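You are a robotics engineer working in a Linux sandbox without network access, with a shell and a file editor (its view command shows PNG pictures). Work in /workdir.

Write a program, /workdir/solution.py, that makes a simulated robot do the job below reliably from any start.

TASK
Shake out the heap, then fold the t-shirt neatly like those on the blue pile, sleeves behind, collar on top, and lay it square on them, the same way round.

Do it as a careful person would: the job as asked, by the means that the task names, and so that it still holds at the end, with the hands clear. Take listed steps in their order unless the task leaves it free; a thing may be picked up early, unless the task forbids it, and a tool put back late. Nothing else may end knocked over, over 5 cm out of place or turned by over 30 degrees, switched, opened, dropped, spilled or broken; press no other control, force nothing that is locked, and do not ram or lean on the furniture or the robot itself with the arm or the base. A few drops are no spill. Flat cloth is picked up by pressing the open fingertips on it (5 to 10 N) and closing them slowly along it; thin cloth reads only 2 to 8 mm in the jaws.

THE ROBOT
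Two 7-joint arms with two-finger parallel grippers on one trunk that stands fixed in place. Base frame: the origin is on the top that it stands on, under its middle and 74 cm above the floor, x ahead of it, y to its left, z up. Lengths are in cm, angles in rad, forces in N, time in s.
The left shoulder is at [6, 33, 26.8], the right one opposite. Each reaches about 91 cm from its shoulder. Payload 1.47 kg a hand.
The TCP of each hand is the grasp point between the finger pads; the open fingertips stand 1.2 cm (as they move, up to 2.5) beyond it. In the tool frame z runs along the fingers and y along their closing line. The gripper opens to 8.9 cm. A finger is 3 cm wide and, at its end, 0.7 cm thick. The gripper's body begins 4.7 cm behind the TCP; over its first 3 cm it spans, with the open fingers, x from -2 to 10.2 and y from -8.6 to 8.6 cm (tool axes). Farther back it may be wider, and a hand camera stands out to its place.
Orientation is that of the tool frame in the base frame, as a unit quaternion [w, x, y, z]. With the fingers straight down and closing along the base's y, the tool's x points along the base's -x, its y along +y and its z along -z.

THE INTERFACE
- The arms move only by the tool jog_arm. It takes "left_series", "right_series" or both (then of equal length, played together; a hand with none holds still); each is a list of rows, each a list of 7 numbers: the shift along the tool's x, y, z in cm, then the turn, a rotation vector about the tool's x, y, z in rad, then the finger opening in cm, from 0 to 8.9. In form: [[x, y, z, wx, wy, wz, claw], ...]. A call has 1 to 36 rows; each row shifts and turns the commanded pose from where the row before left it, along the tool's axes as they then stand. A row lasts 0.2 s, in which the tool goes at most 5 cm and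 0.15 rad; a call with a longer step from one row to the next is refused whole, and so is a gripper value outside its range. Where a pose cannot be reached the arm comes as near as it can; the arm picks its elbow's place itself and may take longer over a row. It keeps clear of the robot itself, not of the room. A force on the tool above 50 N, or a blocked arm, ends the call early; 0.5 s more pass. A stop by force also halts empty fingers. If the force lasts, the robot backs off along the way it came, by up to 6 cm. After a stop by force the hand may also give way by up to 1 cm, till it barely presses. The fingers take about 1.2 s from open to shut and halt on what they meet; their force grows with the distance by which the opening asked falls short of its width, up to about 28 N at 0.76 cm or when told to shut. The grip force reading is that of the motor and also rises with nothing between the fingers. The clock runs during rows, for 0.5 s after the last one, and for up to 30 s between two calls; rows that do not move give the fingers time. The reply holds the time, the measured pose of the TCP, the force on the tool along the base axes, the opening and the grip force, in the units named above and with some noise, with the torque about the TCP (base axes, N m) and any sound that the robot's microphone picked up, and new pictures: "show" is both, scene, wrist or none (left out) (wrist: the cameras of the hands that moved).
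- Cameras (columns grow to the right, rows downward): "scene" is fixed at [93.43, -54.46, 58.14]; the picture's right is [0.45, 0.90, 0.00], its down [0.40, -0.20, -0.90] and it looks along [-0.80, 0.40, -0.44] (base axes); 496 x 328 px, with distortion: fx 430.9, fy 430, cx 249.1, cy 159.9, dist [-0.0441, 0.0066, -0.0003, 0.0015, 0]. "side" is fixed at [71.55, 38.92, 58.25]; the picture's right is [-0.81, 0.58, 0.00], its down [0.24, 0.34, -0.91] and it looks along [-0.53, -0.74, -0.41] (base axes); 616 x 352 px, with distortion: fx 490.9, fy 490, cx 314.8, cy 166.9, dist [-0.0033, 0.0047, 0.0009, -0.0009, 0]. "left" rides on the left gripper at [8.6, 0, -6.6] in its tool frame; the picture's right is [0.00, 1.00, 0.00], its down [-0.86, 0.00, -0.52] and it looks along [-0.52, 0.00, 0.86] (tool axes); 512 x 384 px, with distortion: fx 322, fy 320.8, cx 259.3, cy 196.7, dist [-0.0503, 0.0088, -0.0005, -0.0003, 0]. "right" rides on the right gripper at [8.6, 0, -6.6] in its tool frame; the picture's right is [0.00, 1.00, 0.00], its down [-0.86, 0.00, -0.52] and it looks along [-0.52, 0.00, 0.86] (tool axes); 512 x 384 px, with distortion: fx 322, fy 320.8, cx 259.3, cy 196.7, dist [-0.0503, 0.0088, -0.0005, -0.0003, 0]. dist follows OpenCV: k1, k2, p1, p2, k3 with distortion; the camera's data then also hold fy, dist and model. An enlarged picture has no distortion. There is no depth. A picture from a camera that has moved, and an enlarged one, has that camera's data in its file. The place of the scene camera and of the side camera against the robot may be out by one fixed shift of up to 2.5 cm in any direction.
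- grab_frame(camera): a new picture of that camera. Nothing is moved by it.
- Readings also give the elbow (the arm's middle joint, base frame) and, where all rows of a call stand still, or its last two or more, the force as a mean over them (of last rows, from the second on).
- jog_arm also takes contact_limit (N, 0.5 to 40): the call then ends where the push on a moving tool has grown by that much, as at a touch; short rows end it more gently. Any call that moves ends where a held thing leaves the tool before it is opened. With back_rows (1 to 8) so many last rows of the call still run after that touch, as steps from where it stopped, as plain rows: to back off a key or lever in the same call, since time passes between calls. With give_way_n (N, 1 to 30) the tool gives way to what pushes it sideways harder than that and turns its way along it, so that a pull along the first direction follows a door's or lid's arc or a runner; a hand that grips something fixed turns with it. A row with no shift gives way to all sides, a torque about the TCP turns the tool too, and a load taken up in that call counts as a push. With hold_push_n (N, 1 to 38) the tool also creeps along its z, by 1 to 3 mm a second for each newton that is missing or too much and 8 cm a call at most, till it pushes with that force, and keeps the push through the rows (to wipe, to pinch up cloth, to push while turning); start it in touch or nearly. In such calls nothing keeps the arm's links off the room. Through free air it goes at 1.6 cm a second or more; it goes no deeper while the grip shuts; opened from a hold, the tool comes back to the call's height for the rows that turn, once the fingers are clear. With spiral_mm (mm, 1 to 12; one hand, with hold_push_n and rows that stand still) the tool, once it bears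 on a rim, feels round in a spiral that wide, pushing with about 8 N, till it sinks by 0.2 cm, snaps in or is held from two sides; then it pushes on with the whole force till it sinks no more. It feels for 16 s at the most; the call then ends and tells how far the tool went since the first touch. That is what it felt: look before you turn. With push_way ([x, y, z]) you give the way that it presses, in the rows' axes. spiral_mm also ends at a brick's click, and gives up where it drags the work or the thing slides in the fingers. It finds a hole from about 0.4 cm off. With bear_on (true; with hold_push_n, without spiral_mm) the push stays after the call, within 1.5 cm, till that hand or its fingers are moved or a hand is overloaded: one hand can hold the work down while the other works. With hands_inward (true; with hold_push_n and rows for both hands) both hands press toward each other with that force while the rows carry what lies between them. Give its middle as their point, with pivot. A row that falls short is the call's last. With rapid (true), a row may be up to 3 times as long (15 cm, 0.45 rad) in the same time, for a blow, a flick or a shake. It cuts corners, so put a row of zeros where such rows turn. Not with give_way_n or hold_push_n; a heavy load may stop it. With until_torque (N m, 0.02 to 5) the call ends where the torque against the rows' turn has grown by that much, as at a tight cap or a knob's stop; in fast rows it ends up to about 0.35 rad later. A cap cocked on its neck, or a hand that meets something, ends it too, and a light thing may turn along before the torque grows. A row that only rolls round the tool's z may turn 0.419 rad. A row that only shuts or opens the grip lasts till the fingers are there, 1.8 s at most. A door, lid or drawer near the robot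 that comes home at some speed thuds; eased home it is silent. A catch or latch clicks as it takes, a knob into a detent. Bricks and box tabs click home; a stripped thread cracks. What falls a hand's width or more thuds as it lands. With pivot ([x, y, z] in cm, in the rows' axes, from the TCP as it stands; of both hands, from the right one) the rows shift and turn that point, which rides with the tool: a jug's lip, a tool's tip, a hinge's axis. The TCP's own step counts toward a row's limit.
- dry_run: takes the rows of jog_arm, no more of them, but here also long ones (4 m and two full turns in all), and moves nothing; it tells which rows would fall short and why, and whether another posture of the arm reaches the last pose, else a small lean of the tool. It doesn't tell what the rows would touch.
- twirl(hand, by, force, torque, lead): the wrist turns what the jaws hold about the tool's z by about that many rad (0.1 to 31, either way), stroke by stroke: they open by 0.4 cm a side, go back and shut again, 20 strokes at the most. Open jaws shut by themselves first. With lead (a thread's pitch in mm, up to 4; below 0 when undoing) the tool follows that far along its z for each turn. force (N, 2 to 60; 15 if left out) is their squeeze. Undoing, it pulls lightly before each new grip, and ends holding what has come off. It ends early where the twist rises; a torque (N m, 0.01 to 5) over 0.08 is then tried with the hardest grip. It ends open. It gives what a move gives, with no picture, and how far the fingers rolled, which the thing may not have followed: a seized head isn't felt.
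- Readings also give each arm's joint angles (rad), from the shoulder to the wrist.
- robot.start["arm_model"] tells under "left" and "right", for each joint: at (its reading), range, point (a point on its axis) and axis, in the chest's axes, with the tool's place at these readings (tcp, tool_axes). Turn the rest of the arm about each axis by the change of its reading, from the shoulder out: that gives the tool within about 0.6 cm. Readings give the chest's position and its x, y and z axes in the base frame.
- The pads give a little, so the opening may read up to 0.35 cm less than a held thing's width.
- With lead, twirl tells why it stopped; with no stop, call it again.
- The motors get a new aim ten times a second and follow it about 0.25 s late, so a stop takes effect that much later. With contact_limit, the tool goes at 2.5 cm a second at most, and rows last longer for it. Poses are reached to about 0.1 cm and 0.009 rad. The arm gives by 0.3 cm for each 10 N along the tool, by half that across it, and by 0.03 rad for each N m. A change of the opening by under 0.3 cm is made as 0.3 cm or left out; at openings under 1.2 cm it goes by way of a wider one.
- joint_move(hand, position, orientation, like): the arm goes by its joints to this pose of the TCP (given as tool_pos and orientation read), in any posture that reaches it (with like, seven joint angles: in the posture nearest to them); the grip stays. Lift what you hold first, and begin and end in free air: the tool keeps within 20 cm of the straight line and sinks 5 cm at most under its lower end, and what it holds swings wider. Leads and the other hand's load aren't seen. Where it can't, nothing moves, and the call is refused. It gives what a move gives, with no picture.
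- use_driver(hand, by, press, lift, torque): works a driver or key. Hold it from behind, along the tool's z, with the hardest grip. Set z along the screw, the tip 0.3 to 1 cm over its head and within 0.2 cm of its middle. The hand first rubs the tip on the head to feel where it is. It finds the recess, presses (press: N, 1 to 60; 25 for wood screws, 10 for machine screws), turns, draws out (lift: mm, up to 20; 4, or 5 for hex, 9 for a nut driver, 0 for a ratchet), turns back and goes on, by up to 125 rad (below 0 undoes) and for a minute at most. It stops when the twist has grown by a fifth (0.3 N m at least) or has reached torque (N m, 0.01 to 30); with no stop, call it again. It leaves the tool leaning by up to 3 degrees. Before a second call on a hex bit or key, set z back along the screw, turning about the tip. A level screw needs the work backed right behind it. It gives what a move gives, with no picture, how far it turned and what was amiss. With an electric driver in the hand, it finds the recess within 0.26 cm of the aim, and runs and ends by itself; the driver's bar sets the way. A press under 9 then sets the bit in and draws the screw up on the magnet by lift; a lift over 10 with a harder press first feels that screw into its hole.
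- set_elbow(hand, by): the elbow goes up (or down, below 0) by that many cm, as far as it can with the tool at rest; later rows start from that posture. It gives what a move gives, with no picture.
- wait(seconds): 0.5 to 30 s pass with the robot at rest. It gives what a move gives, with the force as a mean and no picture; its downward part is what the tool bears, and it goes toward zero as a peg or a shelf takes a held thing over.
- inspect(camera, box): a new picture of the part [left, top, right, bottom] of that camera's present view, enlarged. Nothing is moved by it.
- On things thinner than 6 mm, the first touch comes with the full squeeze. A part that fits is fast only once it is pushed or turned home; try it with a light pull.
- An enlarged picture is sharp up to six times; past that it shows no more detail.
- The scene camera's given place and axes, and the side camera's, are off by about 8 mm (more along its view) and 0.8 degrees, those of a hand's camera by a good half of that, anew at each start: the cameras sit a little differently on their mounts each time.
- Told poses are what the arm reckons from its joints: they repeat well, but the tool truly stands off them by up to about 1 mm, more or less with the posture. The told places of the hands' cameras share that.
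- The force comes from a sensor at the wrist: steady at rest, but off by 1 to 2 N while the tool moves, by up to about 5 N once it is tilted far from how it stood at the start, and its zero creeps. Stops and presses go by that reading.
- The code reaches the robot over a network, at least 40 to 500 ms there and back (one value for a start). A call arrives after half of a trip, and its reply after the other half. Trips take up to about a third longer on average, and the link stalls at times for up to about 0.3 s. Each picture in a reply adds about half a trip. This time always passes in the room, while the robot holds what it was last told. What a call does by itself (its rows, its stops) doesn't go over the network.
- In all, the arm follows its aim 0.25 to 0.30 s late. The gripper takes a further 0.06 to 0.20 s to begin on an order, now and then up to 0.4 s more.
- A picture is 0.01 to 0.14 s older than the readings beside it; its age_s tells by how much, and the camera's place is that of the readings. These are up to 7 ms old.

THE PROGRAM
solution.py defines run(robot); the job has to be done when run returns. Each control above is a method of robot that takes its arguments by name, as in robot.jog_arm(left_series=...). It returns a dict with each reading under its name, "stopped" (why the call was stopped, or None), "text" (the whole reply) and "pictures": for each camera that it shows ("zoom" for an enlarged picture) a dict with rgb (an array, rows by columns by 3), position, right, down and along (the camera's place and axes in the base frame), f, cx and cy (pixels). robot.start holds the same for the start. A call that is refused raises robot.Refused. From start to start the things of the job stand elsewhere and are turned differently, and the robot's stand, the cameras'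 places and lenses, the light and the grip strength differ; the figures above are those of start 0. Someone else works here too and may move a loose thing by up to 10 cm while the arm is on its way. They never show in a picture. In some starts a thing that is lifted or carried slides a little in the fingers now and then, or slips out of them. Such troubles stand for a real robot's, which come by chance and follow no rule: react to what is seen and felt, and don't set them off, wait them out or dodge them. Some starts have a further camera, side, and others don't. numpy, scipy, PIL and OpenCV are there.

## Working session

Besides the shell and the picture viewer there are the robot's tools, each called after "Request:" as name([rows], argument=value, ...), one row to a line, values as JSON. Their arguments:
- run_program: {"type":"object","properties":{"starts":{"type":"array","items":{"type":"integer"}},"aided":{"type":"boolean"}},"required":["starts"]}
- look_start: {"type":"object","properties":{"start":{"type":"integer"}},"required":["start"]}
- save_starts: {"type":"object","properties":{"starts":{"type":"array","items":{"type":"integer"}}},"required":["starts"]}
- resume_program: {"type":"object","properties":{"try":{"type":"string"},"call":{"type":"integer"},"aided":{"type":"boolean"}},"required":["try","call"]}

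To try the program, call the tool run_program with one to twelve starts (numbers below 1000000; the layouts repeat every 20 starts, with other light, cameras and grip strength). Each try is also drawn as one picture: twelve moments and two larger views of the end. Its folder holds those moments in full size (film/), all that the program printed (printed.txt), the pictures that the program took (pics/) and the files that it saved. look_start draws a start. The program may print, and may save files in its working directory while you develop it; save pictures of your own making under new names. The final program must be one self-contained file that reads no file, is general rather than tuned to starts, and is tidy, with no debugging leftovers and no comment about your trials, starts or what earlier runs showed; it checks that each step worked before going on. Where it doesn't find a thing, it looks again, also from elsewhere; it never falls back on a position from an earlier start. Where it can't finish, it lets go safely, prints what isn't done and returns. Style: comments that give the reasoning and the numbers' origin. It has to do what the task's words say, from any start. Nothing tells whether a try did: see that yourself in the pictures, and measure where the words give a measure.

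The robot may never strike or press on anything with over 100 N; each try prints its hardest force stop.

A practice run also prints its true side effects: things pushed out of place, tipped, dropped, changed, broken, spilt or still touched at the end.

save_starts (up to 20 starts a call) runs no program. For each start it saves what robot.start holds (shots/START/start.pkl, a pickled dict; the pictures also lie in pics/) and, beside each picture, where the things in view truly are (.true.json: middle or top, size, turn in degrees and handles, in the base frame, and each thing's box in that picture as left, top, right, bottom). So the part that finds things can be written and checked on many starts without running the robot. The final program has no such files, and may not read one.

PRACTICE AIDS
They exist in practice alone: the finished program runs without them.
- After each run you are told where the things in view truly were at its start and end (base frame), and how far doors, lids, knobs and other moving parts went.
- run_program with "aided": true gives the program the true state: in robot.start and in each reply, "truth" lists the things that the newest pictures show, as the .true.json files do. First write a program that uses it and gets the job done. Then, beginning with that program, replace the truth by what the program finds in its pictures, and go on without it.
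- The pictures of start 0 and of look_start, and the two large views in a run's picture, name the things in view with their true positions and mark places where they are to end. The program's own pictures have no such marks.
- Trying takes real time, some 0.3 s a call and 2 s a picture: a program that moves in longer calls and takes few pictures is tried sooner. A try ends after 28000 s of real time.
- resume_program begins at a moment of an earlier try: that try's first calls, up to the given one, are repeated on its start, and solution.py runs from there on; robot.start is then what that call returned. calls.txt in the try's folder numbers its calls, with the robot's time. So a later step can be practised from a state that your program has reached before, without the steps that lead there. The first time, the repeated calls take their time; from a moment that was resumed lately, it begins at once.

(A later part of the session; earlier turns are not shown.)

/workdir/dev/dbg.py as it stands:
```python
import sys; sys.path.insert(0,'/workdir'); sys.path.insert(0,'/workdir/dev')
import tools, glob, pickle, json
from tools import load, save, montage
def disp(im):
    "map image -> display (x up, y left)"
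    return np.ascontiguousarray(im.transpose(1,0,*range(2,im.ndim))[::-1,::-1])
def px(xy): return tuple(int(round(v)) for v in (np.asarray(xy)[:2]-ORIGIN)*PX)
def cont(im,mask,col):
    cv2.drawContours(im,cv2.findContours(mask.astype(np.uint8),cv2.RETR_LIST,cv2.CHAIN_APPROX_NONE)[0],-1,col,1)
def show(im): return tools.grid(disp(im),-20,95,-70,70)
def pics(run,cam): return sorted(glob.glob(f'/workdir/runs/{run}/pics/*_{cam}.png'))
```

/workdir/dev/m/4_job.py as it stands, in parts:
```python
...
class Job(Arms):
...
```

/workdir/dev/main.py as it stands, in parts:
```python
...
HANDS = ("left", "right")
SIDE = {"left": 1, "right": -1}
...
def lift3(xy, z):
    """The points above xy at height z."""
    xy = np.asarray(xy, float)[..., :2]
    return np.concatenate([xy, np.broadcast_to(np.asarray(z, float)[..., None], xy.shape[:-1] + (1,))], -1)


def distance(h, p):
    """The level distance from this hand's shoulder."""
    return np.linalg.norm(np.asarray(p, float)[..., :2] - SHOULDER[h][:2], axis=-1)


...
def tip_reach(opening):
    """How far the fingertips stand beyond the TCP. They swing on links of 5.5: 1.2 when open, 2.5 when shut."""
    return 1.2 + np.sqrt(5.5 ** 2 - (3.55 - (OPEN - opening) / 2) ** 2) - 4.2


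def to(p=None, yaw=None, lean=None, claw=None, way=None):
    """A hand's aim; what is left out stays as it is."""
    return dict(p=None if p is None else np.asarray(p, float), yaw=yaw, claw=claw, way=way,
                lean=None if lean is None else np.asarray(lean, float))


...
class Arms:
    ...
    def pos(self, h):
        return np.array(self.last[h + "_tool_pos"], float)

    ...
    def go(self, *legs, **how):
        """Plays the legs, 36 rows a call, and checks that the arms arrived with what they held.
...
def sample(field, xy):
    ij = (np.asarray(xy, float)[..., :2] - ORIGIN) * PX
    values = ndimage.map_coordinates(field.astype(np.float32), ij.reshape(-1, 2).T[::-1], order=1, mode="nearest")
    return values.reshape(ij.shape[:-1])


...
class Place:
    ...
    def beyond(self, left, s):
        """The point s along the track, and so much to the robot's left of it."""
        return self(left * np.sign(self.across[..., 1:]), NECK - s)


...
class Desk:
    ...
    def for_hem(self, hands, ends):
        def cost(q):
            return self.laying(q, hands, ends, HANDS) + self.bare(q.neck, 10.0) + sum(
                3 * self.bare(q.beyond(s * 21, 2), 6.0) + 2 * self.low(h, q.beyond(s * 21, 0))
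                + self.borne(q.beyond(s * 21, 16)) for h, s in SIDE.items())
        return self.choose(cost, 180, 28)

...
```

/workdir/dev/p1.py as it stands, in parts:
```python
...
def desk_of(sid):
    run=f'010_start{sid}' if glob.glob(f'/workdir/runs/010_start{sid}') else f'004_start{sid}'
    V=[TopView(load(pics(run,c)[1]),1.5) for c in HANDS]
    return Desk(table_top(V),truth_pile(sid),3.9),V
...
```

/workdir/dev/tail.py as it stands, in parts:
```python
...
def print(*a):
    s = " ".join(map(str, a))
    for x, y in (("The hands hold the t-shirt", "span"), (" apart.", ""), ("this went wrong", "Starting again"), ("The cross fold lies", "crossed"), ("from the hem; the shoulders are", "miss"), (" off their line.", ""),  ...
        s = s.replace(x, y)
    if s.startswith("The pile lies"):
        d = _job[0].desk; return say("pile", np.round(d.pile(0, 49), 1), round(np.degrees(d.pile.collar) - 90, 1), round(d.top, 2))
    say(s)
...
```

View /workdir/v/o.jpg

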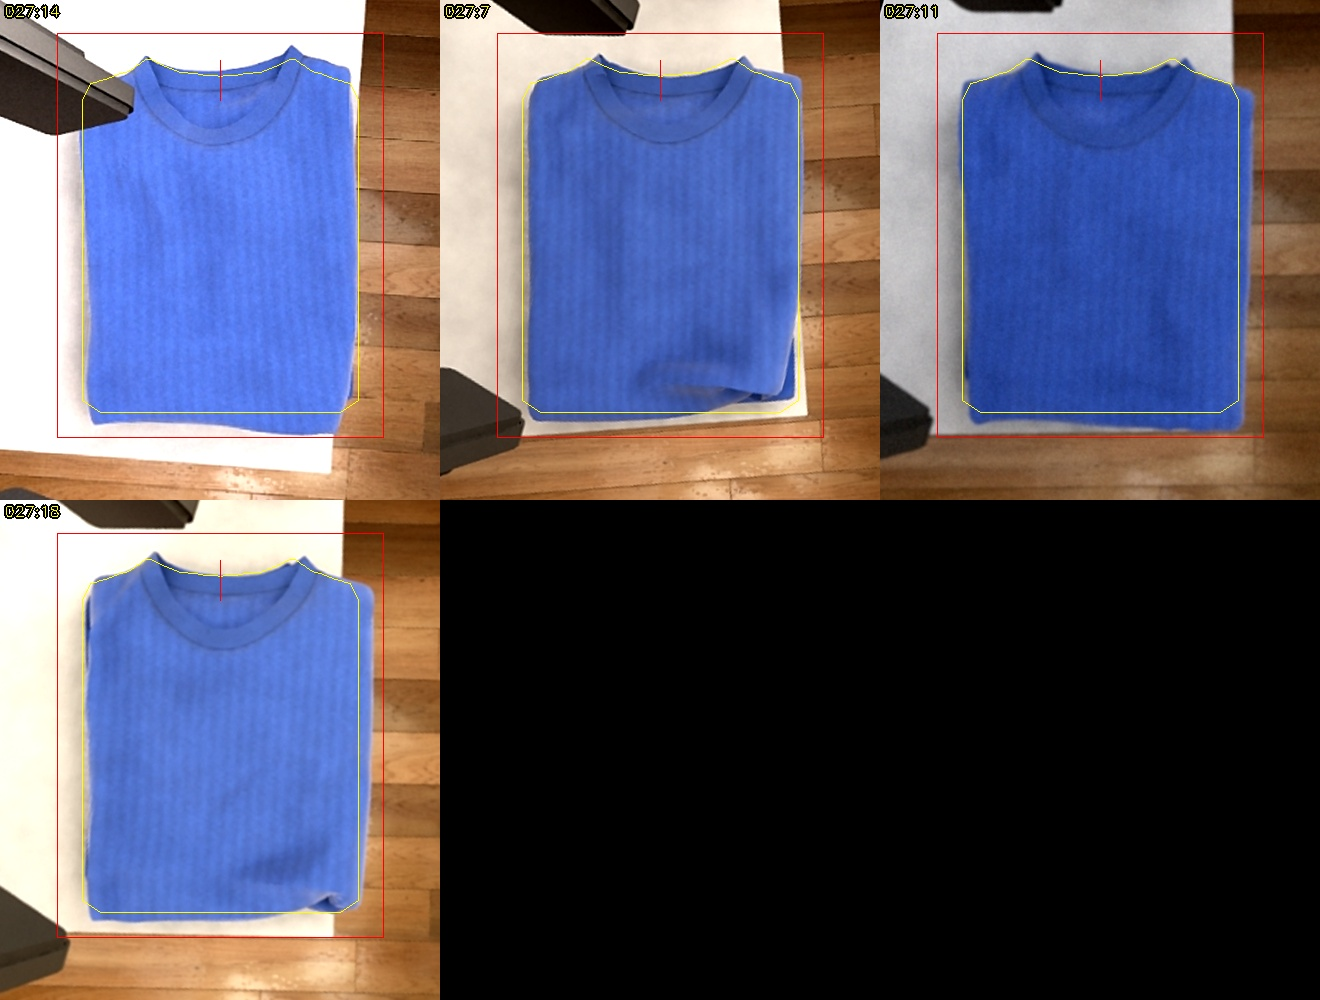

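```bash
cd /workdir/dev; python3 cf2.py 027:{14,4,7,11,18}; python3 cf.py 027:4 027:14 027:7 027:18; cp ../v/o.jpg ../v/a.jpg; python3 pk.py 027:4; cp ../v/o.jpg ../v/b.jpg; python3 sn.py 2 640 027 17:125-180; grep -E " T " ../runs/027_start{4,14,7,11,18}/log.txt | grep -E "0\.2[6-9] " | cut -c1-260; sed -n '40,62p' ../runs/027_start17/calls.txt | cut -c1-200
```

```text
027:14 T crease-q -3.3 corr [-1.7 -0.  -1.7] h 12 8 fold 29.4 nl [ 0.25 -0.5 ] | final nl [-0.5   0.75] bot [29.9 30.  29.7 28.8 28.8] ang -3.0 sides -13.2/13.0 -13.3/13.5 -11.3/13.1
027:4 T crease-q -1.8 corr [-0.   1.7 -0. ] h 10 7 fold 29.0 nl [-0.25  0.  ] | final nl [1.   0.25] bot [31.1 29.8 29.2 28.4 27.7] ang -9.2 sides -13.6/14.0 -13.3/14.0 -13.6/13.8
027:7 S crease-q 0.7 corr [1.7 2.3 2.3] h 17 14 fold 30.4 nl [-0.25  0.5 ] | final nl [0.75 1.  ] bot [30.2 30.1 30.4 31.3 32.1] ang 5.2 sides -13.2/13.3 -12.9/13.8 -13.1/13.9
027:11 S crease-q -2.0 corr [-1.7 -1.1 -1.7] h 18 14 fold 28.9 nl [-0.25 -0.75] | final nl [0.5  0.25] bot [29.9 30.  29.5 29.3 29.1] ang -2.2 sides -13.5/14.1 -13.4/14.8 -14.2/14.9
027:18 S crease-q -1.3 corr [-0.6  0.  -0.6] h 20 16 fold 30.3 nl [ 0.25 -0.25] | final nl [0.5  0.25] bot [30.3 30.1 30.3 30.7 31.1] ang 2.2 sides -13.2/14.0 -12.9/14.7 -13.2/14.9
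027:4 skew q 1.8 free 1.3 fold [29.  28.1] neckline [-0.25  0.  ] true neck [ 0. 65.] H [-24.5  58.4] [19.4 56.9] to pile -20
027:14 skew q 3.3 free 5.3 fold [29.4 27.7] neckline [ 0.25 -0.5 ] true neck [-0.6 64.7] H [-21.3  57.3] [23.1 56.1] to pile -16
027:7 skew q -0.7 free -1.2 fold [30.4 30.7] neckline [-0.25  0.5 ] true neck [ 0.1 64.7] H [-25.   58.6] [18.4 60. ] to pile -3
027:18 skew q 1.3 free 0.7 fold [30.3 29.6] neckline [ 0.25 -0.25] true neck [-0.2 64.9] H [-27.7  59.4] [17.4 62.4] to pile 4
../runs/027_start4/log.txt:[t 141.5 w 959] T r [[33.5, -38.6, 0.2], [25.2, 7.7, 0.2], [49.4, 5.0, 29.9], [56.6, -27.3, -4.2]] [46.9, -4.4, 5.3] 0.36 30.7 C [[59.2, -27.8, -5.4], [47.3, 12.2, 6.2], [25.2, 7.7, 0.2], [33.5, -38.6, 0.2]] | l [49, 6, 32] o0.28 r [
../runs/027_start4/log.txt:[t 289.4 w 2013] T l [[44.8, 10.9, 4.1], [51.0, 11.9, 4.4], [51.5, 5.6, 4.0], [55.6, 12.3, 4.9]] [44.4, 18.3, 4.1] 0.29 8.1 C [[60.3, -16.3, 6.1], [78.5, 1.5, 6.8], [52.7, 26.5, 5.5], [35.3, 5.5, 4.2]] | l [53, 2, 42] o8.89 r [36, -5
../runs/027_start4/log.txt:[t 294.6 w 2018] T l [[44.8, 10.9, 4.1], [51.0, 11.9, 4.4], [51.5, 5.6, 4.0], [55.6, 12.3, 4.9]] [44.4, 18.3, 4.1] 0.29 8.1 C [[60.3, -16.3, 6.1], [78.5, 1.5, 6.8], [52.7, 26.5, 5.5], [35.3, 5.5, 4.2]] | l [53, 2, 42] o8.89 r [36, -5
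../runs/027_start14/log.txt:[t 308.9 w 1944] T l [[48.2, 2.8, 5.4], [52.5, 6.7, 5.5], [52.6, 3.3, 4.0], [60.7, 6.9, 5.0]] [46.1, 12.1, 4.1] 0.29 8.5 C [[65.2, -20.7, 6.0], [80.9, -2.9, 7.3], [54.8, 21.8, 5.6], [39.0, -0.1, 4.0]] | l [57, -2, 42] o8.87 r [36, -
../runs/027_start14/log.txt:[t 313.1 w 1948] T r [[48.2, 2.8, 5.4], [52.5, 6.7, 5.5], [52.6, 3.3, 4.0], [60.7, 6.9, 5.0]] [46.1, 12.1, 4.1] 0.29 8.5 C [[65.2, -20.7, 6.0], [80.9, -2.9, 7.3], [54.8, 21.8, 5.6], [39.0, -0.1, 4.0]] | l [52, 22, 36] o8.87 r [76, -
../runs/027_start7/log.txt:[t 284.9 w 1839] T l [[29.7, 25.9, 5.2], [29.6, 31.7, 4.1], [37.4, 23.9, 4.0], [37.7, 33.2, 4.8]] [24.4, 28.9, 4.1] 0.27 10.8 C [[56.3, 36.6, 8.2], [25.6, 42.2, 4.8], [23.9, 15.7, 4.9], [58.2, 13.2, 5.6]] | l [40, 23, 42] o8.88 r [36
../runs/027_start7/log.txt:[t 288.4 w 1844] T l [[29.7, 25.9, 5.2], [29.6, 31.7, 4.1], [37.4, 23.9, 4.0], [37.7, 33.2, 4.8]] [24.4, 28.9, 4.1] 0.27 10.8 C [[56.3, 36.6, 8.2], [25.6, 42.2, 4.8], [23.9, 15.7, 4.9], [58.2, 13.2, 5.6]] | l [64, 26, 28] o8.88 r [36
../runs/027_start11/log.txt:[t 142.2 w 939] T r [[33.0, -36.1, 0.5], [34.3, 11.3, 1.0], [54.9, 2.2, 29.3], [58.8, -29.8, 2.0]] [52.9, -5.7, 2.0] 0.35 30.7 C [[61.4, -30.4, 1.1], [52.5, 11.3, 2.0], [34.3, 11.3, 1.0], [33.0, -36.1, 0.5]] | l [55, 3, 32] o0.28 r 
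../runs/027_start11/log.txt:[t 281.4 w 1808] T l [[29.9, 26.9, 4.7], [30.0, 31.8, 4.1], [38.3, 25.0, 4.0], [35.9, 32.1, 5.2]] [23.8, 28.5, 4.1] 0.29 9.4 C [[57.9, 14.2, 6.2], [58.2, 40.1, 7.0], [26.2, 42.5, 4.9], [24.5, 13.7, 4.9]] | l [39, 24, 42] o8.89 r [37
../runs/027_start11/log.txt:[t 284.8 w 1812] T l [[29.9, 26.9, 4.7], [30.0, 31.8, 4.1], [38.3, 25.0, 4.0], [35.9, 32.1, 5.2]] [23.8, 28.5, 4.1] 0.29 9.4 C [[57.9, 14.2, 6.2], [58.2, 40.1, 7.0], [26.2, 42.5, 4.9], [24.5, 13.7, 4.9]] | l [64, 27, 28] o8.89 r [36
../runs/027_start18/log.txt:[t 288.8 w 1912] T l [[28.4, 30.5, 4.2], [28.7, 35.7, 4.1], [37.7, 26.3, 4.0], [36.0, 36.1, 5.4]] [23.7, 29.5, 4.1] 0.28 9.9 C [[58.3, 16.8, 6.0], [56.3, 41.7, 6.5], [25.0, 43.9, 4.6], [24.6, 16.0, 4.9]] | l [40, 25, 42] o8.87 r [36
../runs/027_start18/log.txt:[t 292.5 w 1917] T l [[28.4, 30.5, 4.2], [28.7, 35.7, 4.1], [37.7, 26.3, 4.0], [36.0, 36.1, 5.4]] [23.7, 29.5, 4.1] 0.28 9.9 C [[58.3, 16.8, 6.0], [56.3, 41.7, 6.5], [25.0, 43.9, 4.6], [24.6, 16.0, 4.9]] | l [64, 30, 28] o8.87 r [36
40 128.8 s jog_arm
41 134.4 s jog_arm
42 136.8 s jog_arm
43 140.5 s jog_arm
44 140.8 s grab_frame
45 143.1 s jog_arm
46 145.5 s jog_arm
47 147.3 s jog_arm
48 151.9 s jog_arm
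49 154.3 s jog_arm
50 157.2 s jog_arm
51 159.8 s jog_arm
52 162.2 s jog_arm
53 166.0 s jog_arm
54 166.2 s grab_frame
55 170.8 s jog_arm
56 173.1 s jog_arm
57 175.9 s jog_arm
58 178.2 s jog_arm
59 180.1 s jog_arm
60 183.6 s jog_arm
61 186.3 s joint_move
62 188.9 s joint_move
```

View /workdir/v/a.jpg

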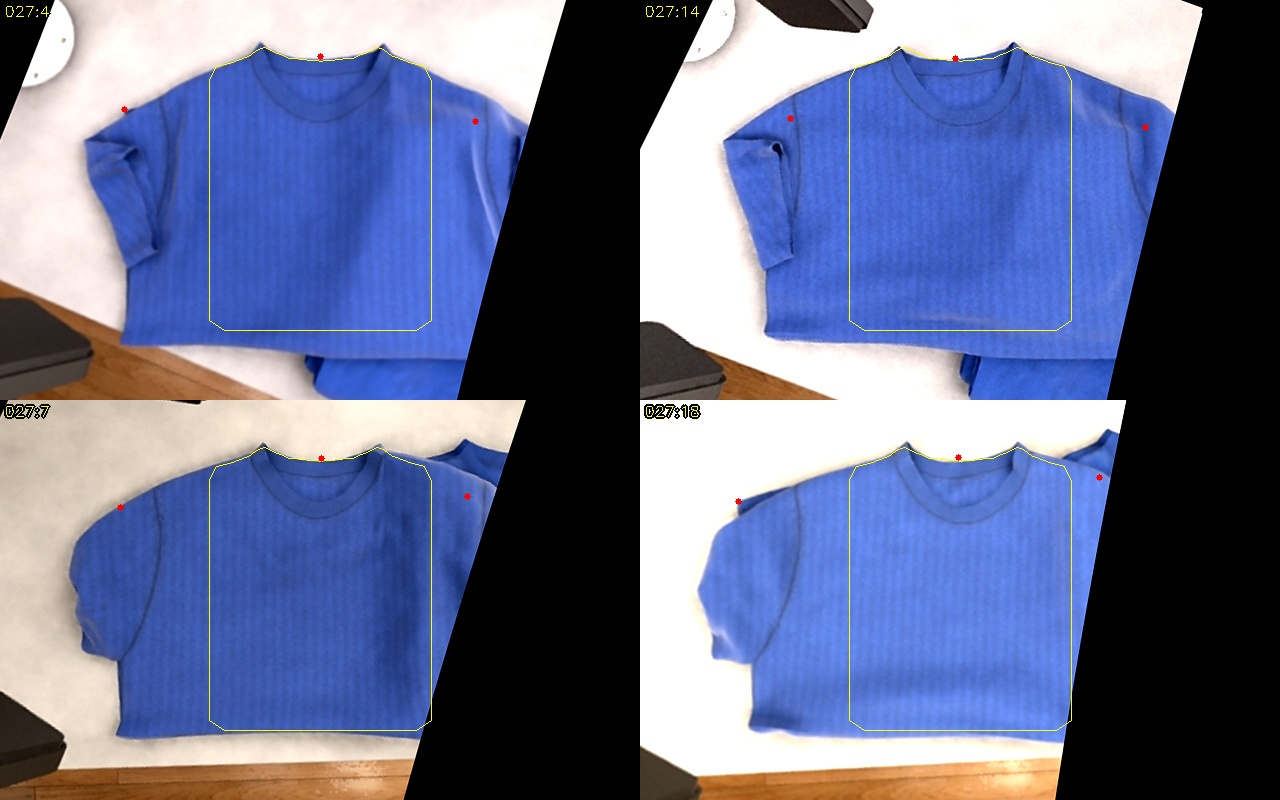

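View /workdir/v/b.jpg

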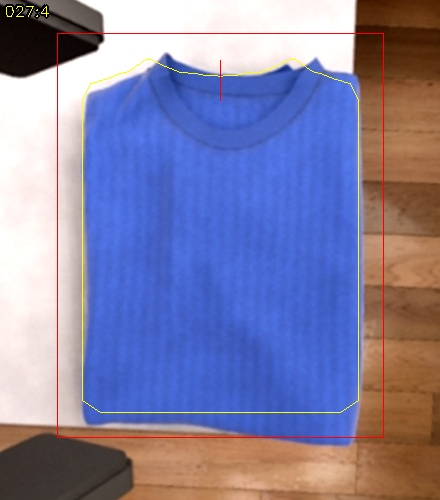

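View /workdir/v/o.jpg

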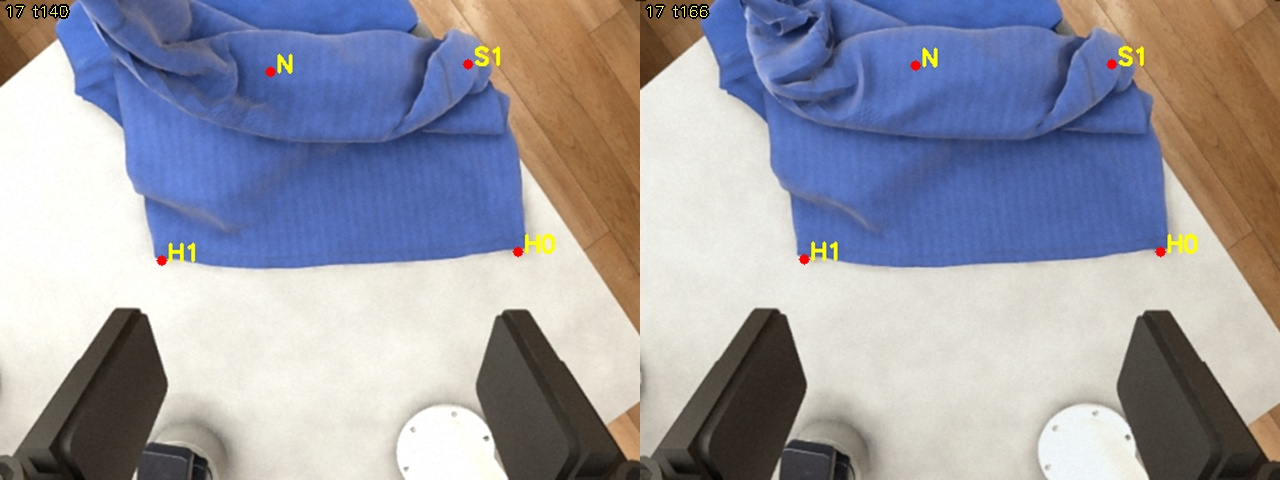

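```bash
cd /workdir; ls runs/027_start17/film runs/027_start17; grep -E "pinched" runs/027_start17/log.txt runs/027_start4/log.txt | cut -c1-200; sed -n '44,52p' runs/027_start4/calls.txt; cat runs/027_start17/printed.txt | head
```

```text
runs/027_start17:
calls.txt
film
film.png
log.txt
pics
printed.txt
solution.py

runs/027_start17/film:
00_0s.png
01_23s.png
02_43s.png
03_68s.png
04_96s.png
05_122s.png
06_146s.png
07_176s.png
08_212s.png
09_256s.png
10_301s.png
11_350s.png
runs/027_start17/log.txt:[t 35.1 w 66] pinched sleeve l 0.61 | l [36, -20, 3] o0.61 r [36, -53, 42] o8.89 q3 -0.2 -0.7
runs/027_start17/log.txt:[t 67.9 w 446] pinched hem r 0.65 | l [61, -7, 43] o0.49 r [36, -15, 3] o0.65 q3 -0.1 0.3
runs/027_start17/log.txt:[t 109.6 w 815] pinched sleeve r 0.49 | l [65, 19, 18] o0.34 r [28, -17, 3] o0.49 q3 -0.5 -0.1
runs/027_start17/log.txt:[t 159.8 w 1194] pinched hem l 3.99 r 3.99 | l [30, 4, 16] o3.99 r [37, -35, 16] o3.99 q3 -0.3 -1.1
runs/027_start17/log.txt:[t 178.2 w 1256] pinched hem l 3.99 r 3.99 | l [31, 4, 16] o3.99 r [37, -35, 16] o3.99 q3 -0.2 -1.1
runs/027_start17/log.txt:[t 211.9 w 1392] pinched sleeve l 0.34 | l [32, 7, 3] o0.34 r [36, -53, 42] o8.85 q3 -0.7 -0.7
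runs/027_start17/log.txt:[t 243.1 w 1598] pinched hem r 0.46 | l [61, -7, 43] o0.19 r [25, -24, 3] o0.46 q3 -0.3 0.3
runs/027_start17/log.txt:[t 291.2 w 1946] pinched sleeve r 0.34 | l [65, 19, 18] o0.19 r [30, -8, 3] o0.34 q3 -0.7 0.5
runs/027_start17/log.txt:[t 335.0 w 2195] pinched hem r 0.42 | l [61, -7, 43] o0.19 r [25, -23, 3] o0.42 q3 -0.1 0.2
runs/027_start4/log.txt:[t 34.1 w 72] pinched sleeve l 0.49 | l [46, -23, 3] o0.49 r [36, -53, 42] o8.89 q3 -0.2 -0.7
runs/027_start4/log.txt:[t 65.3 w 326] pinched hem r 0.35 | l [61, -2, 43] o0.45 r [33, -10, 3] o0.35 q3 -0.2 0.5
runs/027_start4/log.txt:[t 111.1 w 702] pinched sleeve r 0.59 | l [62, 21, 18] o0.35 r [26, -17, 3] o0.59 q3 -0.5 -0.3
runs/027_start4/log.txt:[t 171.6 w 1155] pinched hem l 0.45 r 0.35 | l [29, 4, 3] o0.45 r [36, -35, 3] o0.35 q3 -0.2 -1.6
runs/027_start4/log.txt:[t 209.7 w 1425] pinched body l 0.38 | l [44, 13, 7] o0.38 r [74, -25, 5] o0.35 q3 -0.2 -1.9
runs/027_start4/log.txt:[t 221.3 w 1515] pinched body r 0.35 | l [44, 13, 7] o0.38 r [49, -27, 3] o0.35 q3 -0.2 -1.7
runs/027_start4/log.txt:[t 265.0 w 1865] pinched body l 0.66 r 0.77 | l [26, -17, 3] o0.66 r [49, -25, 3] o0.77 q3 -0.3 -0.7
runs/027_start4/log.txt:[t 305.8 w 2074] pinched body l 0.35 | l [57, 16, 7] o0.35 r [36, -53, 42] o8.89 q3 -0.5 -0.7
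runs/027_start4/log.txt:[t 334.4 w 2259] pinched hem r 0.53 | l [61, -2, 28] o0.32 r [49, -20, 3] o0.53 q3 -0.1 -0.4
44 141.6 s grab_frame
45 143.5 s jog_arm
46 145.9 s jog_arm
47 147.6 s jog_arm
48 151.8 s jog_arm
49 154.4 s jog_arm
50 171.6 s jog_arm
51 176.9 s jog_arm
52 179.6 s jog_arm
```

View /workdir/runs/027_start17/film.png

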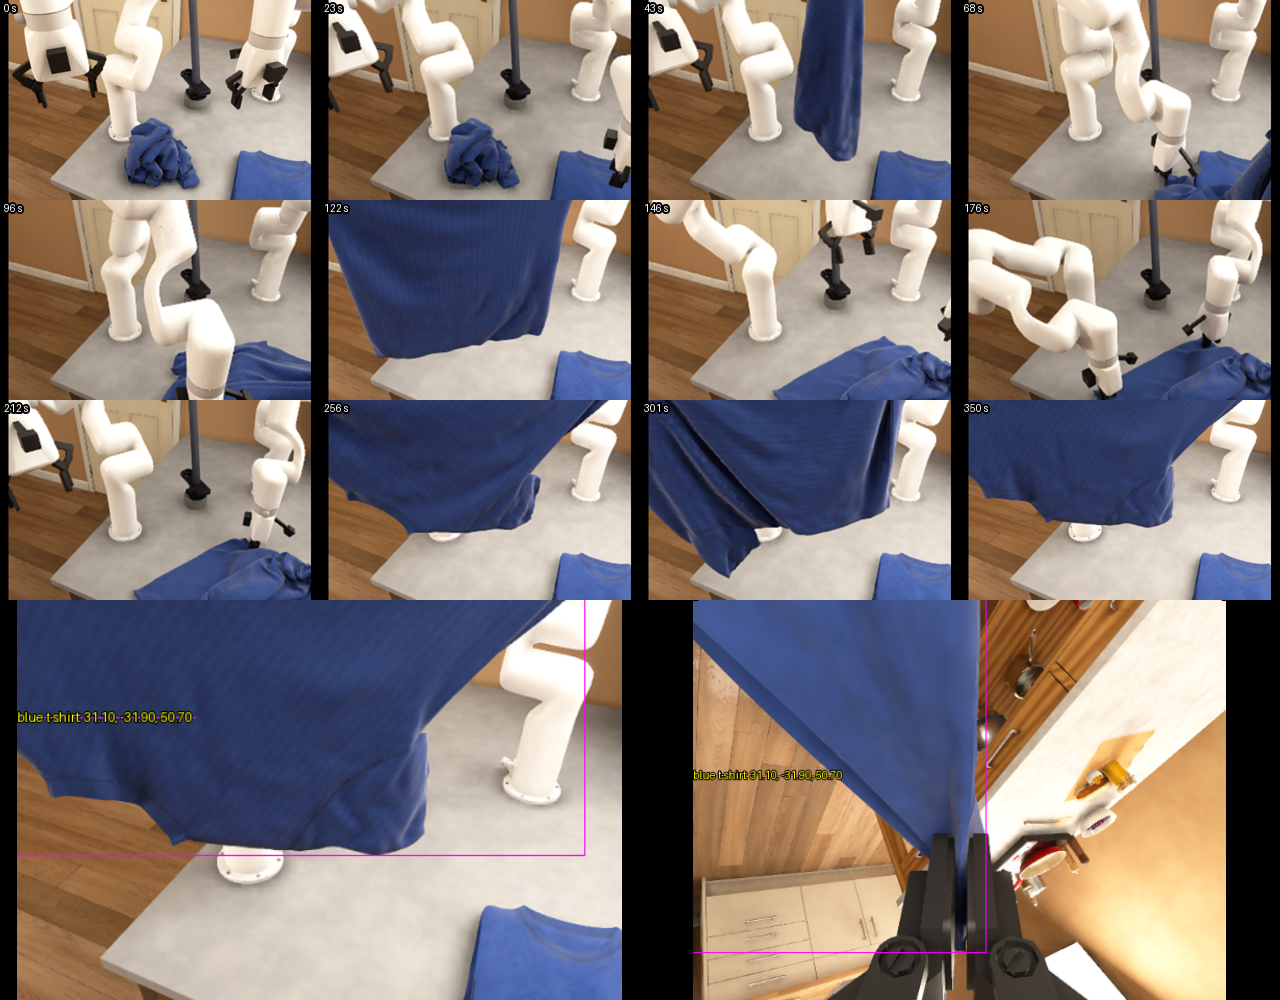

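```bash
cd /workdir/dev; cat > t22.py <<'E'

def run(robot):
    j = Job(robot)
    def show(n):
        r = j.last; print(n, "t %.1f" % r["t"], r["stopped"], *[(np.round(j.pos(h), 2).tolist(), r[h + "_force"], r[h + "_opening"], np.round(r[h + "_joint angles"], 2).tolist()) for h in HANDS]); print("   ", r["text"][:300].replace("\n", " / "))
    show("start")
    j.claw = {h: 4.5 for h in HANDS}
    j.go({**{h: to(lift3(j.pos(h), tip_reach(4.5) + 0.6)) for h in HANDS}, "v": 0.5}, contact_limit=6)
    show("down")
    j.go(*[{h: to(claw=o) for h in HANDS} for o in (3.6, 2.8, 2.0, 1.3, 0.0)], hold_push_n=6)
    show("shut"); print(j.last["text"][-600:])
E
./mk t22.py; cd ..; python3 - <<'E'
import re,glob
for d in sorted(glob.glob('/workdir/runs/02[67]_start*')):
    T=[float(l.split()[1]) for l in open(d+'/calls.txt') if l[0].isdigit()]
    out=[]
    for m in re.finditer(r'\[t ([\d.]+) w \d+\] pinched (\w+) (.*?)\|',open(d+'/log.txt').read()):
        t=float(m[1]); i=min(range(len(T)),key=lambda i:abs(T[i]-t))
        out.append('%s%s %.1f/%.1f'%(m[2][0],'2' if len(m[3].split())>2 else m[3][0],T[i-1]-T[i-2],T[i]-T[i-1]))
    print(d[-11:],*out,sep=' | ')
E
```

```text
026_start10 | sl 2.7/7.8 | hr 2.6/3.6 | sr 2.6/7.8 | h2 2.7/8.4 | bl 2.6/3.9 | br 2.6/7.9 | b2 2.4/5.1
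026_start13 | sl 2.8/4.2 | hr 2.9/3.8 | sr 2.8/8.0 | h2 3.5/8.4 | bl 2.8/4.1 | br 2.7/3.4 | b2 3.3/5.8
026_start14 | sl 2.9/4.0 | hr 2.9/3.6 | sr 2.9/8.4 | h2 3.0/3.9 | bl 1.4/8.8 | br 2.9/4.0 | b2 2.7/5.4 | bl 3.5/3.5
026_start16 | sl 2.6/3.0 | hr 2.6/4.3 | sr 2.6/7.8 | h2 2.6/16.9 | br 2.6/3.6 | bl 2.6/3.6 | b2 2.5/5.6
/026_start3 | sl 2.9/3.3 | hr 2.9/7.7 | sr 2.9/4.1 | h2 2.9/12.5 | bl 2.9/4.1 | br 2.9/4.0 | b2 2.7/5.9
/026_start4 | sl 2.7/4.2 | hr 2.6/7.6 | sr 2.6/7.8 | h2 2.6/12.2 | bl 1.0/4.2 | br 2.6/11.8 | b2 2.4/9.8 | bl 3.1/7.4 | hr 2.6/3.8
027_start11 | sl 2.7/3.8 | hr 2.7/3.9 | sr 2.7/8.0 | h2 2.7/3.8 | bl 2.8/3.7 | br 2.8/8.1 | b2 2.6/6.0
027_start14 | sl 3.0/3.5 | hr 2.9/3.8 | sr 3.0/7.7 | h2 2.9/13.0 | bl 1.3/8.2 | br 3.0/3.7 | b2 2.8/5.7
027_start17 | sl 2.7/3.5 | hr 2.8/8.2 | sr 2.7/3.4 | h2 2.9/2.6 | h2 2.8/2.3 | sl 2.8/12.2 | hr 2.8/4.4 | sr 2.8/5.3 | hr 2.8/3.9
027_start18 | sl 2.8/3.6 | hr 2.9/3.6 | sr 2.8/4.1 | h2 2.8/8.3 | bl 2.8/7.8 | br 2.8/3.6 | b2 2.6/9.3
/027_start4 | sl 2.6/3.6 | hr 2.6/8.2 | sr 2.6/7.2 | h2 2.6/17.2 | bl 1.0/8.5 | br 2.6/3.6 | b2 2.4/6.5 | bl 3.1/3.6 | hr 2.6/2.8
/027_start7 | sl 2.6/3.7 | hr 2.7/3.8 | sr 2.8/7.8 | h2 2.7/8.1 | bl 2.7/4.1 | br 2.7/8.5 | b2 2.5/5.7
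```

Request:
resume_program(try="027_start17", call=48, aided=true)

```text
start 17: the program ran to its end; ended at 157 s after 2 calls; force stops 0; side effects: none; picture: runs/028_start17/film.png
truly, at the start (base frame, cm): blue t-shirt middle [25.1, -27.6, 4.4], its own corners (two of the hem, then the upper outer ends) [[33.7, -31.6, 0.5], [23.2, -28.7, 0.2], [38.5, -20.4, 1.2], [28.1, -36.3, 0.1]], the middle of its top edge [17.1, -19.3, 0.4], 12% lying open; folded blue t-shirt middle [53.1, 0.7, 2.9], turned 49.0 degrees; folded blue t-shirt middle [51.4, 1.1, 0.9], turned 46.0 degrees
truly, at the end (base frame, cm): blue t-shirt middle [47.0, -9.3, 3.9], its own corners (two of the hem, then the upper outer ends) [[33.9, -37.8, 0.2], [26.1, 6.3, 0.2], [57.9, 13.3, 5.1], [56.7, -28.7, -2.6]], the middle of its top edge [49.7, -5.3, 5.9], 37% lying open; folded blue t-shirt middle [51.6, 1.1, 0.9], turned 46.0 degrees; folded blue t-shirt middle [53.3, 0.6, 2.9], turned 49.0 degrees
start t 151.9 None ([30.41, 3.87, 7.61], [-0.1, 0.2, 0.3], 4.48, [1.17, -0.02, -0.3, 2.56, -0.01, 0.6, -0.73]) ([37.06, -35.11, 7.68], [0.1, 0.1, 0.1], 4.52, [1.31, -1.29, -1.38, 2.67, -1.28, 1.4, -0.99])
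    t: 151.9 / left_tool_pos: [30.41, 3.87, 7.61] / left_orientation: [0.001, -0.693, 0.721, 0.001] / left_force: [-0.1, 0.2, 0.3] / left_wrist_torque: [-0.03, -0.01, 0.0] / left_opening: 4.48 / left_grip_force: 0.0 / left_joint angles: [1.169, -0.019, -0.295, 2.56, -0.012, 0.602, -0.726] / left_elbow: [9.1, 29.49, 56.
down t 154.3 stopped in row 8 (left hand): the force on the tool changed by as much as was asked; the commanded pose now lies on the row's line, as far along as the tool got ([30.39, 3.82, 4.99], [-1.7, -0.1, 0.5], 4.48, [1.16, 0.06, -0.28, 2.57, 0.03, 0.51, -0.76]) ([37.03, -35.09, 4.83], [0.2, 0.2, 0.1], 4.52, [1.32, -1.27, -1.49, 2.69, -1.36, 1.34, -0.98])
    t: 154.3 / left_tool_pos: [30.39, 3.82, 4.99] / left_orientation: [0.001, -0.693, 0.721, 0.0] / left_force: [-1.7, -0.1, 0.5] / left_wrist_torque: [0.0, 0.0, -0.01] / left_opening: 4.48 / left_grip_force: 0.0 / left_joint angles: [1.161, 0.059, -0.281, 2.573, 0.03, 0.513, -0.757] / left_elbow: [10.0, 27.41, 55.8] / r
shut t 157.2 None ([30.44, 3.86, 3.83], [0.2, 0.1, 0.2], 0.0, [1.16, 0.1, -0.27, 2.58, 0.06, 0.48, -0.78]) ([37.05, -35.1, 3.94], [0.0, 0.2, 0.1], 0.0, [1.33, -1.27, -1.52, 2.69, -1.39, 1.32, -0.97])
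    t: 157.2 / left_tool_pos: [30.44, 3.86, 3.83] / left_orientation: [0.001, -0.693, 0.721, 0.001] / left_force: [0.2, 0.1, 0.2] / left_mean force: [0.07, -0.08, 0.29] / left_wrist_torque: [-0.02, 0.04, 0.0] / left_opening: 0.0 / left_grip_force: 19.4 / left_joint angles: [1.155, 0.096, -0.274, 2.576, 0.056, 0.475, -0
775]
left_elbow: [10.5, 26.39, 55.51]
right_tool_pos: [37.05, -35.1, 3.94]
right_orientation: [0.0, 0.609, 0.793, 0.0]
right_force: [0.0, 0.2, 0.1]
right_mean force: [0.19, 0.09, 0.01]
right_wrist_torque: [-0.03, -0.01, 0.01]
right_opening: 0.0
right_grip_force: 19.7
right_joint angles: [1.332, -1.271, -1.522, 2.686, -1.393, 1.323, -0.97]
right_elbow: [4.48, -61.41, 35.7]
left joints allow a turn about the tool's z of: [2.269, -3.84]
right joints allow a turn about the tool's z of: [4.712, -2.094]
chest position: [0.0, 0.01, 26.8]
chest axes: [[1.0, 0.0, 0.0], [0.0, 1.0, 0.0], [0.0, 0.0, 1.0]]
```

```bash
cd /workdir/dev; ./mk tail.py; sed -n 1,14p p1.py | cut -c1-220; cat > t23.py <<'E'
exec(open('/workdir/dev/p1.py').read().split("if __name__")[0])
import re,ast
for sid,runs in ((0,('025',)),(4,('026','027')),(9,('025',)),(14,('026','027')),(17,('027',)),(2,('025',)),(15,('025',))):
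    d,V=desk_of(sid)
    hands,ends=({h:s*u for h,s in SIDE.items()} for u in (32,17))
    q=d.for_hem(hands,ends)
    print(sid,np.round(q.neck),round(np.degrees(q.collar)),'plan off_pile',[round(float(sample(d.off_pile,q.beyond(21,s))),1) for s in (2,3.2)],'free R',round(float(sample(d.free,q.beyond(-21,2))),1),'dist',[round(float(distance(h,q.beyond(s*21,0)))) for h,s in SIDE.items()],'trunk',round(np.linalg.norm(q.beyond(21,0))))
    for r in runs:
        L=open(f'/workdir/runs/{r}_start{sid}/log.txt').read()
        m=re.search(r'pinched hem l \S+ r \S+ \| l (\[.*?\]) \S+ r (\[.*?\])',L)
        P=[np.array(ast.literal_eval(x))[:2] for x in m.groups()]
        print('    ',r,P,'s',[round(float((q.neck-p)@q.up),1) for p in P],'u',[round(float((p-q.neck)@(q.beyond(1,0)-q.neck)),1) for p in P],'off',round(float(sample(d.off_pile,P[0])),1))
E
python3 t23.py
```

```text
exec(open('/workdir/dev/main.py').read()); exec(open('/workdir/dev/dbg.py').read())
def truth_pile(sid):
    T=sum([json.load(open(f))['things'] for f in glob.glob(f'/workdir/shots/{sid}/pics/*.true.json')],[])
    t=max([t for t in T if t['name'].startswith('folded')],key=lambda t:t['centre'][2])
    a=np.radians(t['yaw']+90); return Place(np.array(t['centre'][:2])+15*heading(a),a)
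def desk_of(sid):
    run=f'010_start{sid}' if glob.glob(f'/workdir/runs/010_start{sid}') else f'004_start{sid}'
    V=[TopView(load(pics(run,c)[1]),1.5) for c in HANDS]
    return Desk(table_top(V),truth_pile(sid),3.9),V
SH=[(24,0),(24,41),(31,40),(35.5,56),(23,60),(14.3,63.4),(7.3,66.2),(0,64)]
SH=SH+[(-u,v) for u,v in SH[::-1]]
def base_img(d):
    im=np.zeros(GRID.shape[:2]+(3,),np.uint8); im[:]=(90,60,40); im[d.table]=190; im[d.off_pile<0]=(50,70,170); im[d.off_stands<0]=255
    return im
0 [ 26. -14.] 188 plan off_pile [12.5, 11.3] free R 10.8 dist [31, 23] trunk 24Traceback (most recent call last):
  File "/workdir/dev/t23.py", line 11, in <module>
    P=[np.array(ast.literal_eval(x))[:2] for x in m.groups()]
                                                  ^^^^^^^^
AttributeError: 'NoneType' object has no attribute 'groups'
```

```bash
cd /workdir/dev; sed -i "s/^        P=\[np.array/        if not m: continue\n        P=[np.array/" t23.py; python3 t23.py; grep -h "hem" ../runs/025_start{0,9}/log.txt | cut -c1-140
```

```text
0 [ 26. -14.] 188 plan off_pile [12.5, 11.3] free R 10.8 dist [31, 23] trunk 24
4 [ 26. -14.] 188 plan off_pile [10.4, 9.2] free R 11.1 dist [31, 23] trunk 24
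     026 [array([29,  7]), array([ 34, -31])] s [5.9, 5.6] u [20.4, -17.9] off 6.4
     027 [array([29,  4]), array([ 36, -35])] s [5.5, 7.0] u [17.4, -22.2] off 6.6
9 [ 27. -15.] 188 plan off_pile [12.1, 11.0] free R 14.4 dist [33, 24] trunk 25
14 [ 28. -17.] 184 plan off_pile [11.6, 10.4] free R 16.3 dist [36, 24] trunk 27
     026 [array([29,  5]), array([ 35, -35])] s [2.5, 5.7] u [21.9, -18.4] off 11.3
     027 [array([30,  5]), array([ 34, -34])] s [3.5, 4.8] u [21.8, -17.4] off 10.3
17 [ 27. -14.] 188 plan off_pile [8.9, 7.9] free R 11.2 dist [32, 24] trunk 25
     027 [array([30,  4]), array([ 37, -35])] s [5.5, 7.0] u [17.4, -22.2] off 4.3
2 [ 30. -13.] 180 plan off_pile [5.5, 5.5] free R 6.2 dist [35, 24] trunk 31
15 [ 30. -14.] 180 plan off_pile [6.5, 6.4] free R 5.8 dist [35, 24] trunk 31
[t 68.0 w 396] pinched hem 0.35 | l [61, -4, 43] o0.53 r [36, -14, 3] o0.35 q3 -0.1 0.3 
[t 163.4 w 1297] pinched hem 0.35 0.45 | l [32, 8, 3] o0.35 r [38, -31, 3] o0.45 q3 -0.2 -1.6 
[t 61.1 w 357] pinched hem 0.51 | l [61, -8, 43] o0.48 r [32, -15, 3] o0.51 q3 -0.1 0.5 
[t 152.8 w 1220] pinched hem 0.45 0.33 | l [30, 8, 3] o0.45 r [35, -31, 3] o0.33 q3 -0.2 -1.5 
```

```bash
cd /workdir/dev; python3 - <<'E'
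s=open('p1.py').read()
s=s.replace("""    run=f'010_start{sid}' if glob.glob(f'/workdir/runs/010_start{sid}') else f'004_start{sid}'
""","""    run=[r for r in (f'{k}_start{sid}' for k in ('010','004','026','027')) if glob.glob('/workdir/runs/'+r)][0]
""")
open('p1.py','w').write(s)
E
ls ../shots | tr '\n' ' '; sed -i "s/^for sid,runs in .*/for sid,runs in [(s,[r for r in ('026','027') if glob.glob(f'\/workdir\/runs\/{r}_start{s}')]) for s in (0,4,9,14,17,3,7,10,11,13,16,18)]:/" t23.py; python3 t23.py
```

```text
0 1 10 1006 1008 11 12 13 14 15 16 17 18 19 2 26 28 3 4 46 48 5 6 66 68 7 8 9 0 [ 26. -14.] 188 plan off_pile [12.5, 11.3] free R 10.8 dist [31, 23] trunk 24
4 [ 26. -14.] 188 plan off_pile [10.4, 9.2] free R 11.1 dist [31, 23] trunk 24
     026 [array([29,  7]), array([ 34, -31])] s [5.9, 5.6] u [20.4, -17.9] off 6.4
     027 [array([29,  4]), array([ 36, -35])] s [5.5, 7.0] u [17.4, -22.2] off 6.6
9 [ 27. -15.] 188 plan off_pile [12.1, 11.0] free R 14.4 dist [33, 24] trunk 25
14 [ 28. -17.] 184 plan off_pile [11.6, 10.4] free R 16.3 dist [36, 24] trunk 27
     026 [array([29,  5]), array([ 35, -35])] s [2.5, 5.7] u [21.9, -18.4] off 11.3
     027 [array([30,  5]), array([ 34, -34])] s [3.5, 4.8] u [21.8, -17.4] off 10.3
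17 [ 27. -14.] 188 plan off_pile [8.9, 7.9] free R 11.2 dist [32, 24] trunk 25
     027 [array([30,  4]), array([ 37, -35])] s [5.5, 7.0] u [17.4, -22.2] off 4.3
3 [ 30. -14.] 180 plan off_pile [7.8, 7.8] free R 5.8 dist [35, 24] trunk 31
     026 [array([37,  6]), array([ 36, -34])] s [7.0, 6.0] u [20.0, -20.0] off 8.8
7 [ 30. -13.] 180 plan off_pile [5.7, 5.5] free R 5.8 dist [35, 24] trunk 31
     027 [array([37,  8]), array([ 36, -31])] s [7.0, 6.0] u [21.0, -18.0] off 5.3
10 [ 30. -13.] 180 plan off_pile [6.2, 6.2] free R 5.5 dist [35, 24] trunk 31
     026 [array([37,  8]), array([ 35, -32])] s [7.0, 5.0] u [21.0, -19.0] off 6.2
11 [ 29. -14.] 180 plan off_pile [6.2, 6.2] free R 6.0 dist [35, 23] trunk 30
     027 [array([36,  7]), array([ 35, -34])] s [7.0, 6.0] u [21.0, -20.0] off 6.2
13 [ 30. -13.] 180 plan off_pile [6.2, 6.2] free R 6.0 dist [35, 24] trunk 31
     026 [array([36,  9]), array([ 35, -31])] s [6.0, 5.0] u [22.0, -18.0] off 5.2
16 [ 30. -14.] 180 plan off_pile [7.0, 7.0] free R 6.0 dist [35, 24] trunk 31
     026 [array([38,  7]), array([ 35, -34])] s [8.0, 5.0] u [21.0, -20.0] off 7.2
18 [ 30. -13.] 180 plan off_pile [6.9, 7.0] free R 6.0 dist [35, 24] trunk 31
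     027 [array([38,  8]), array([ 36, -31])] s [8.0, 6.0] u [21.0, -18.0] off 7.0
```

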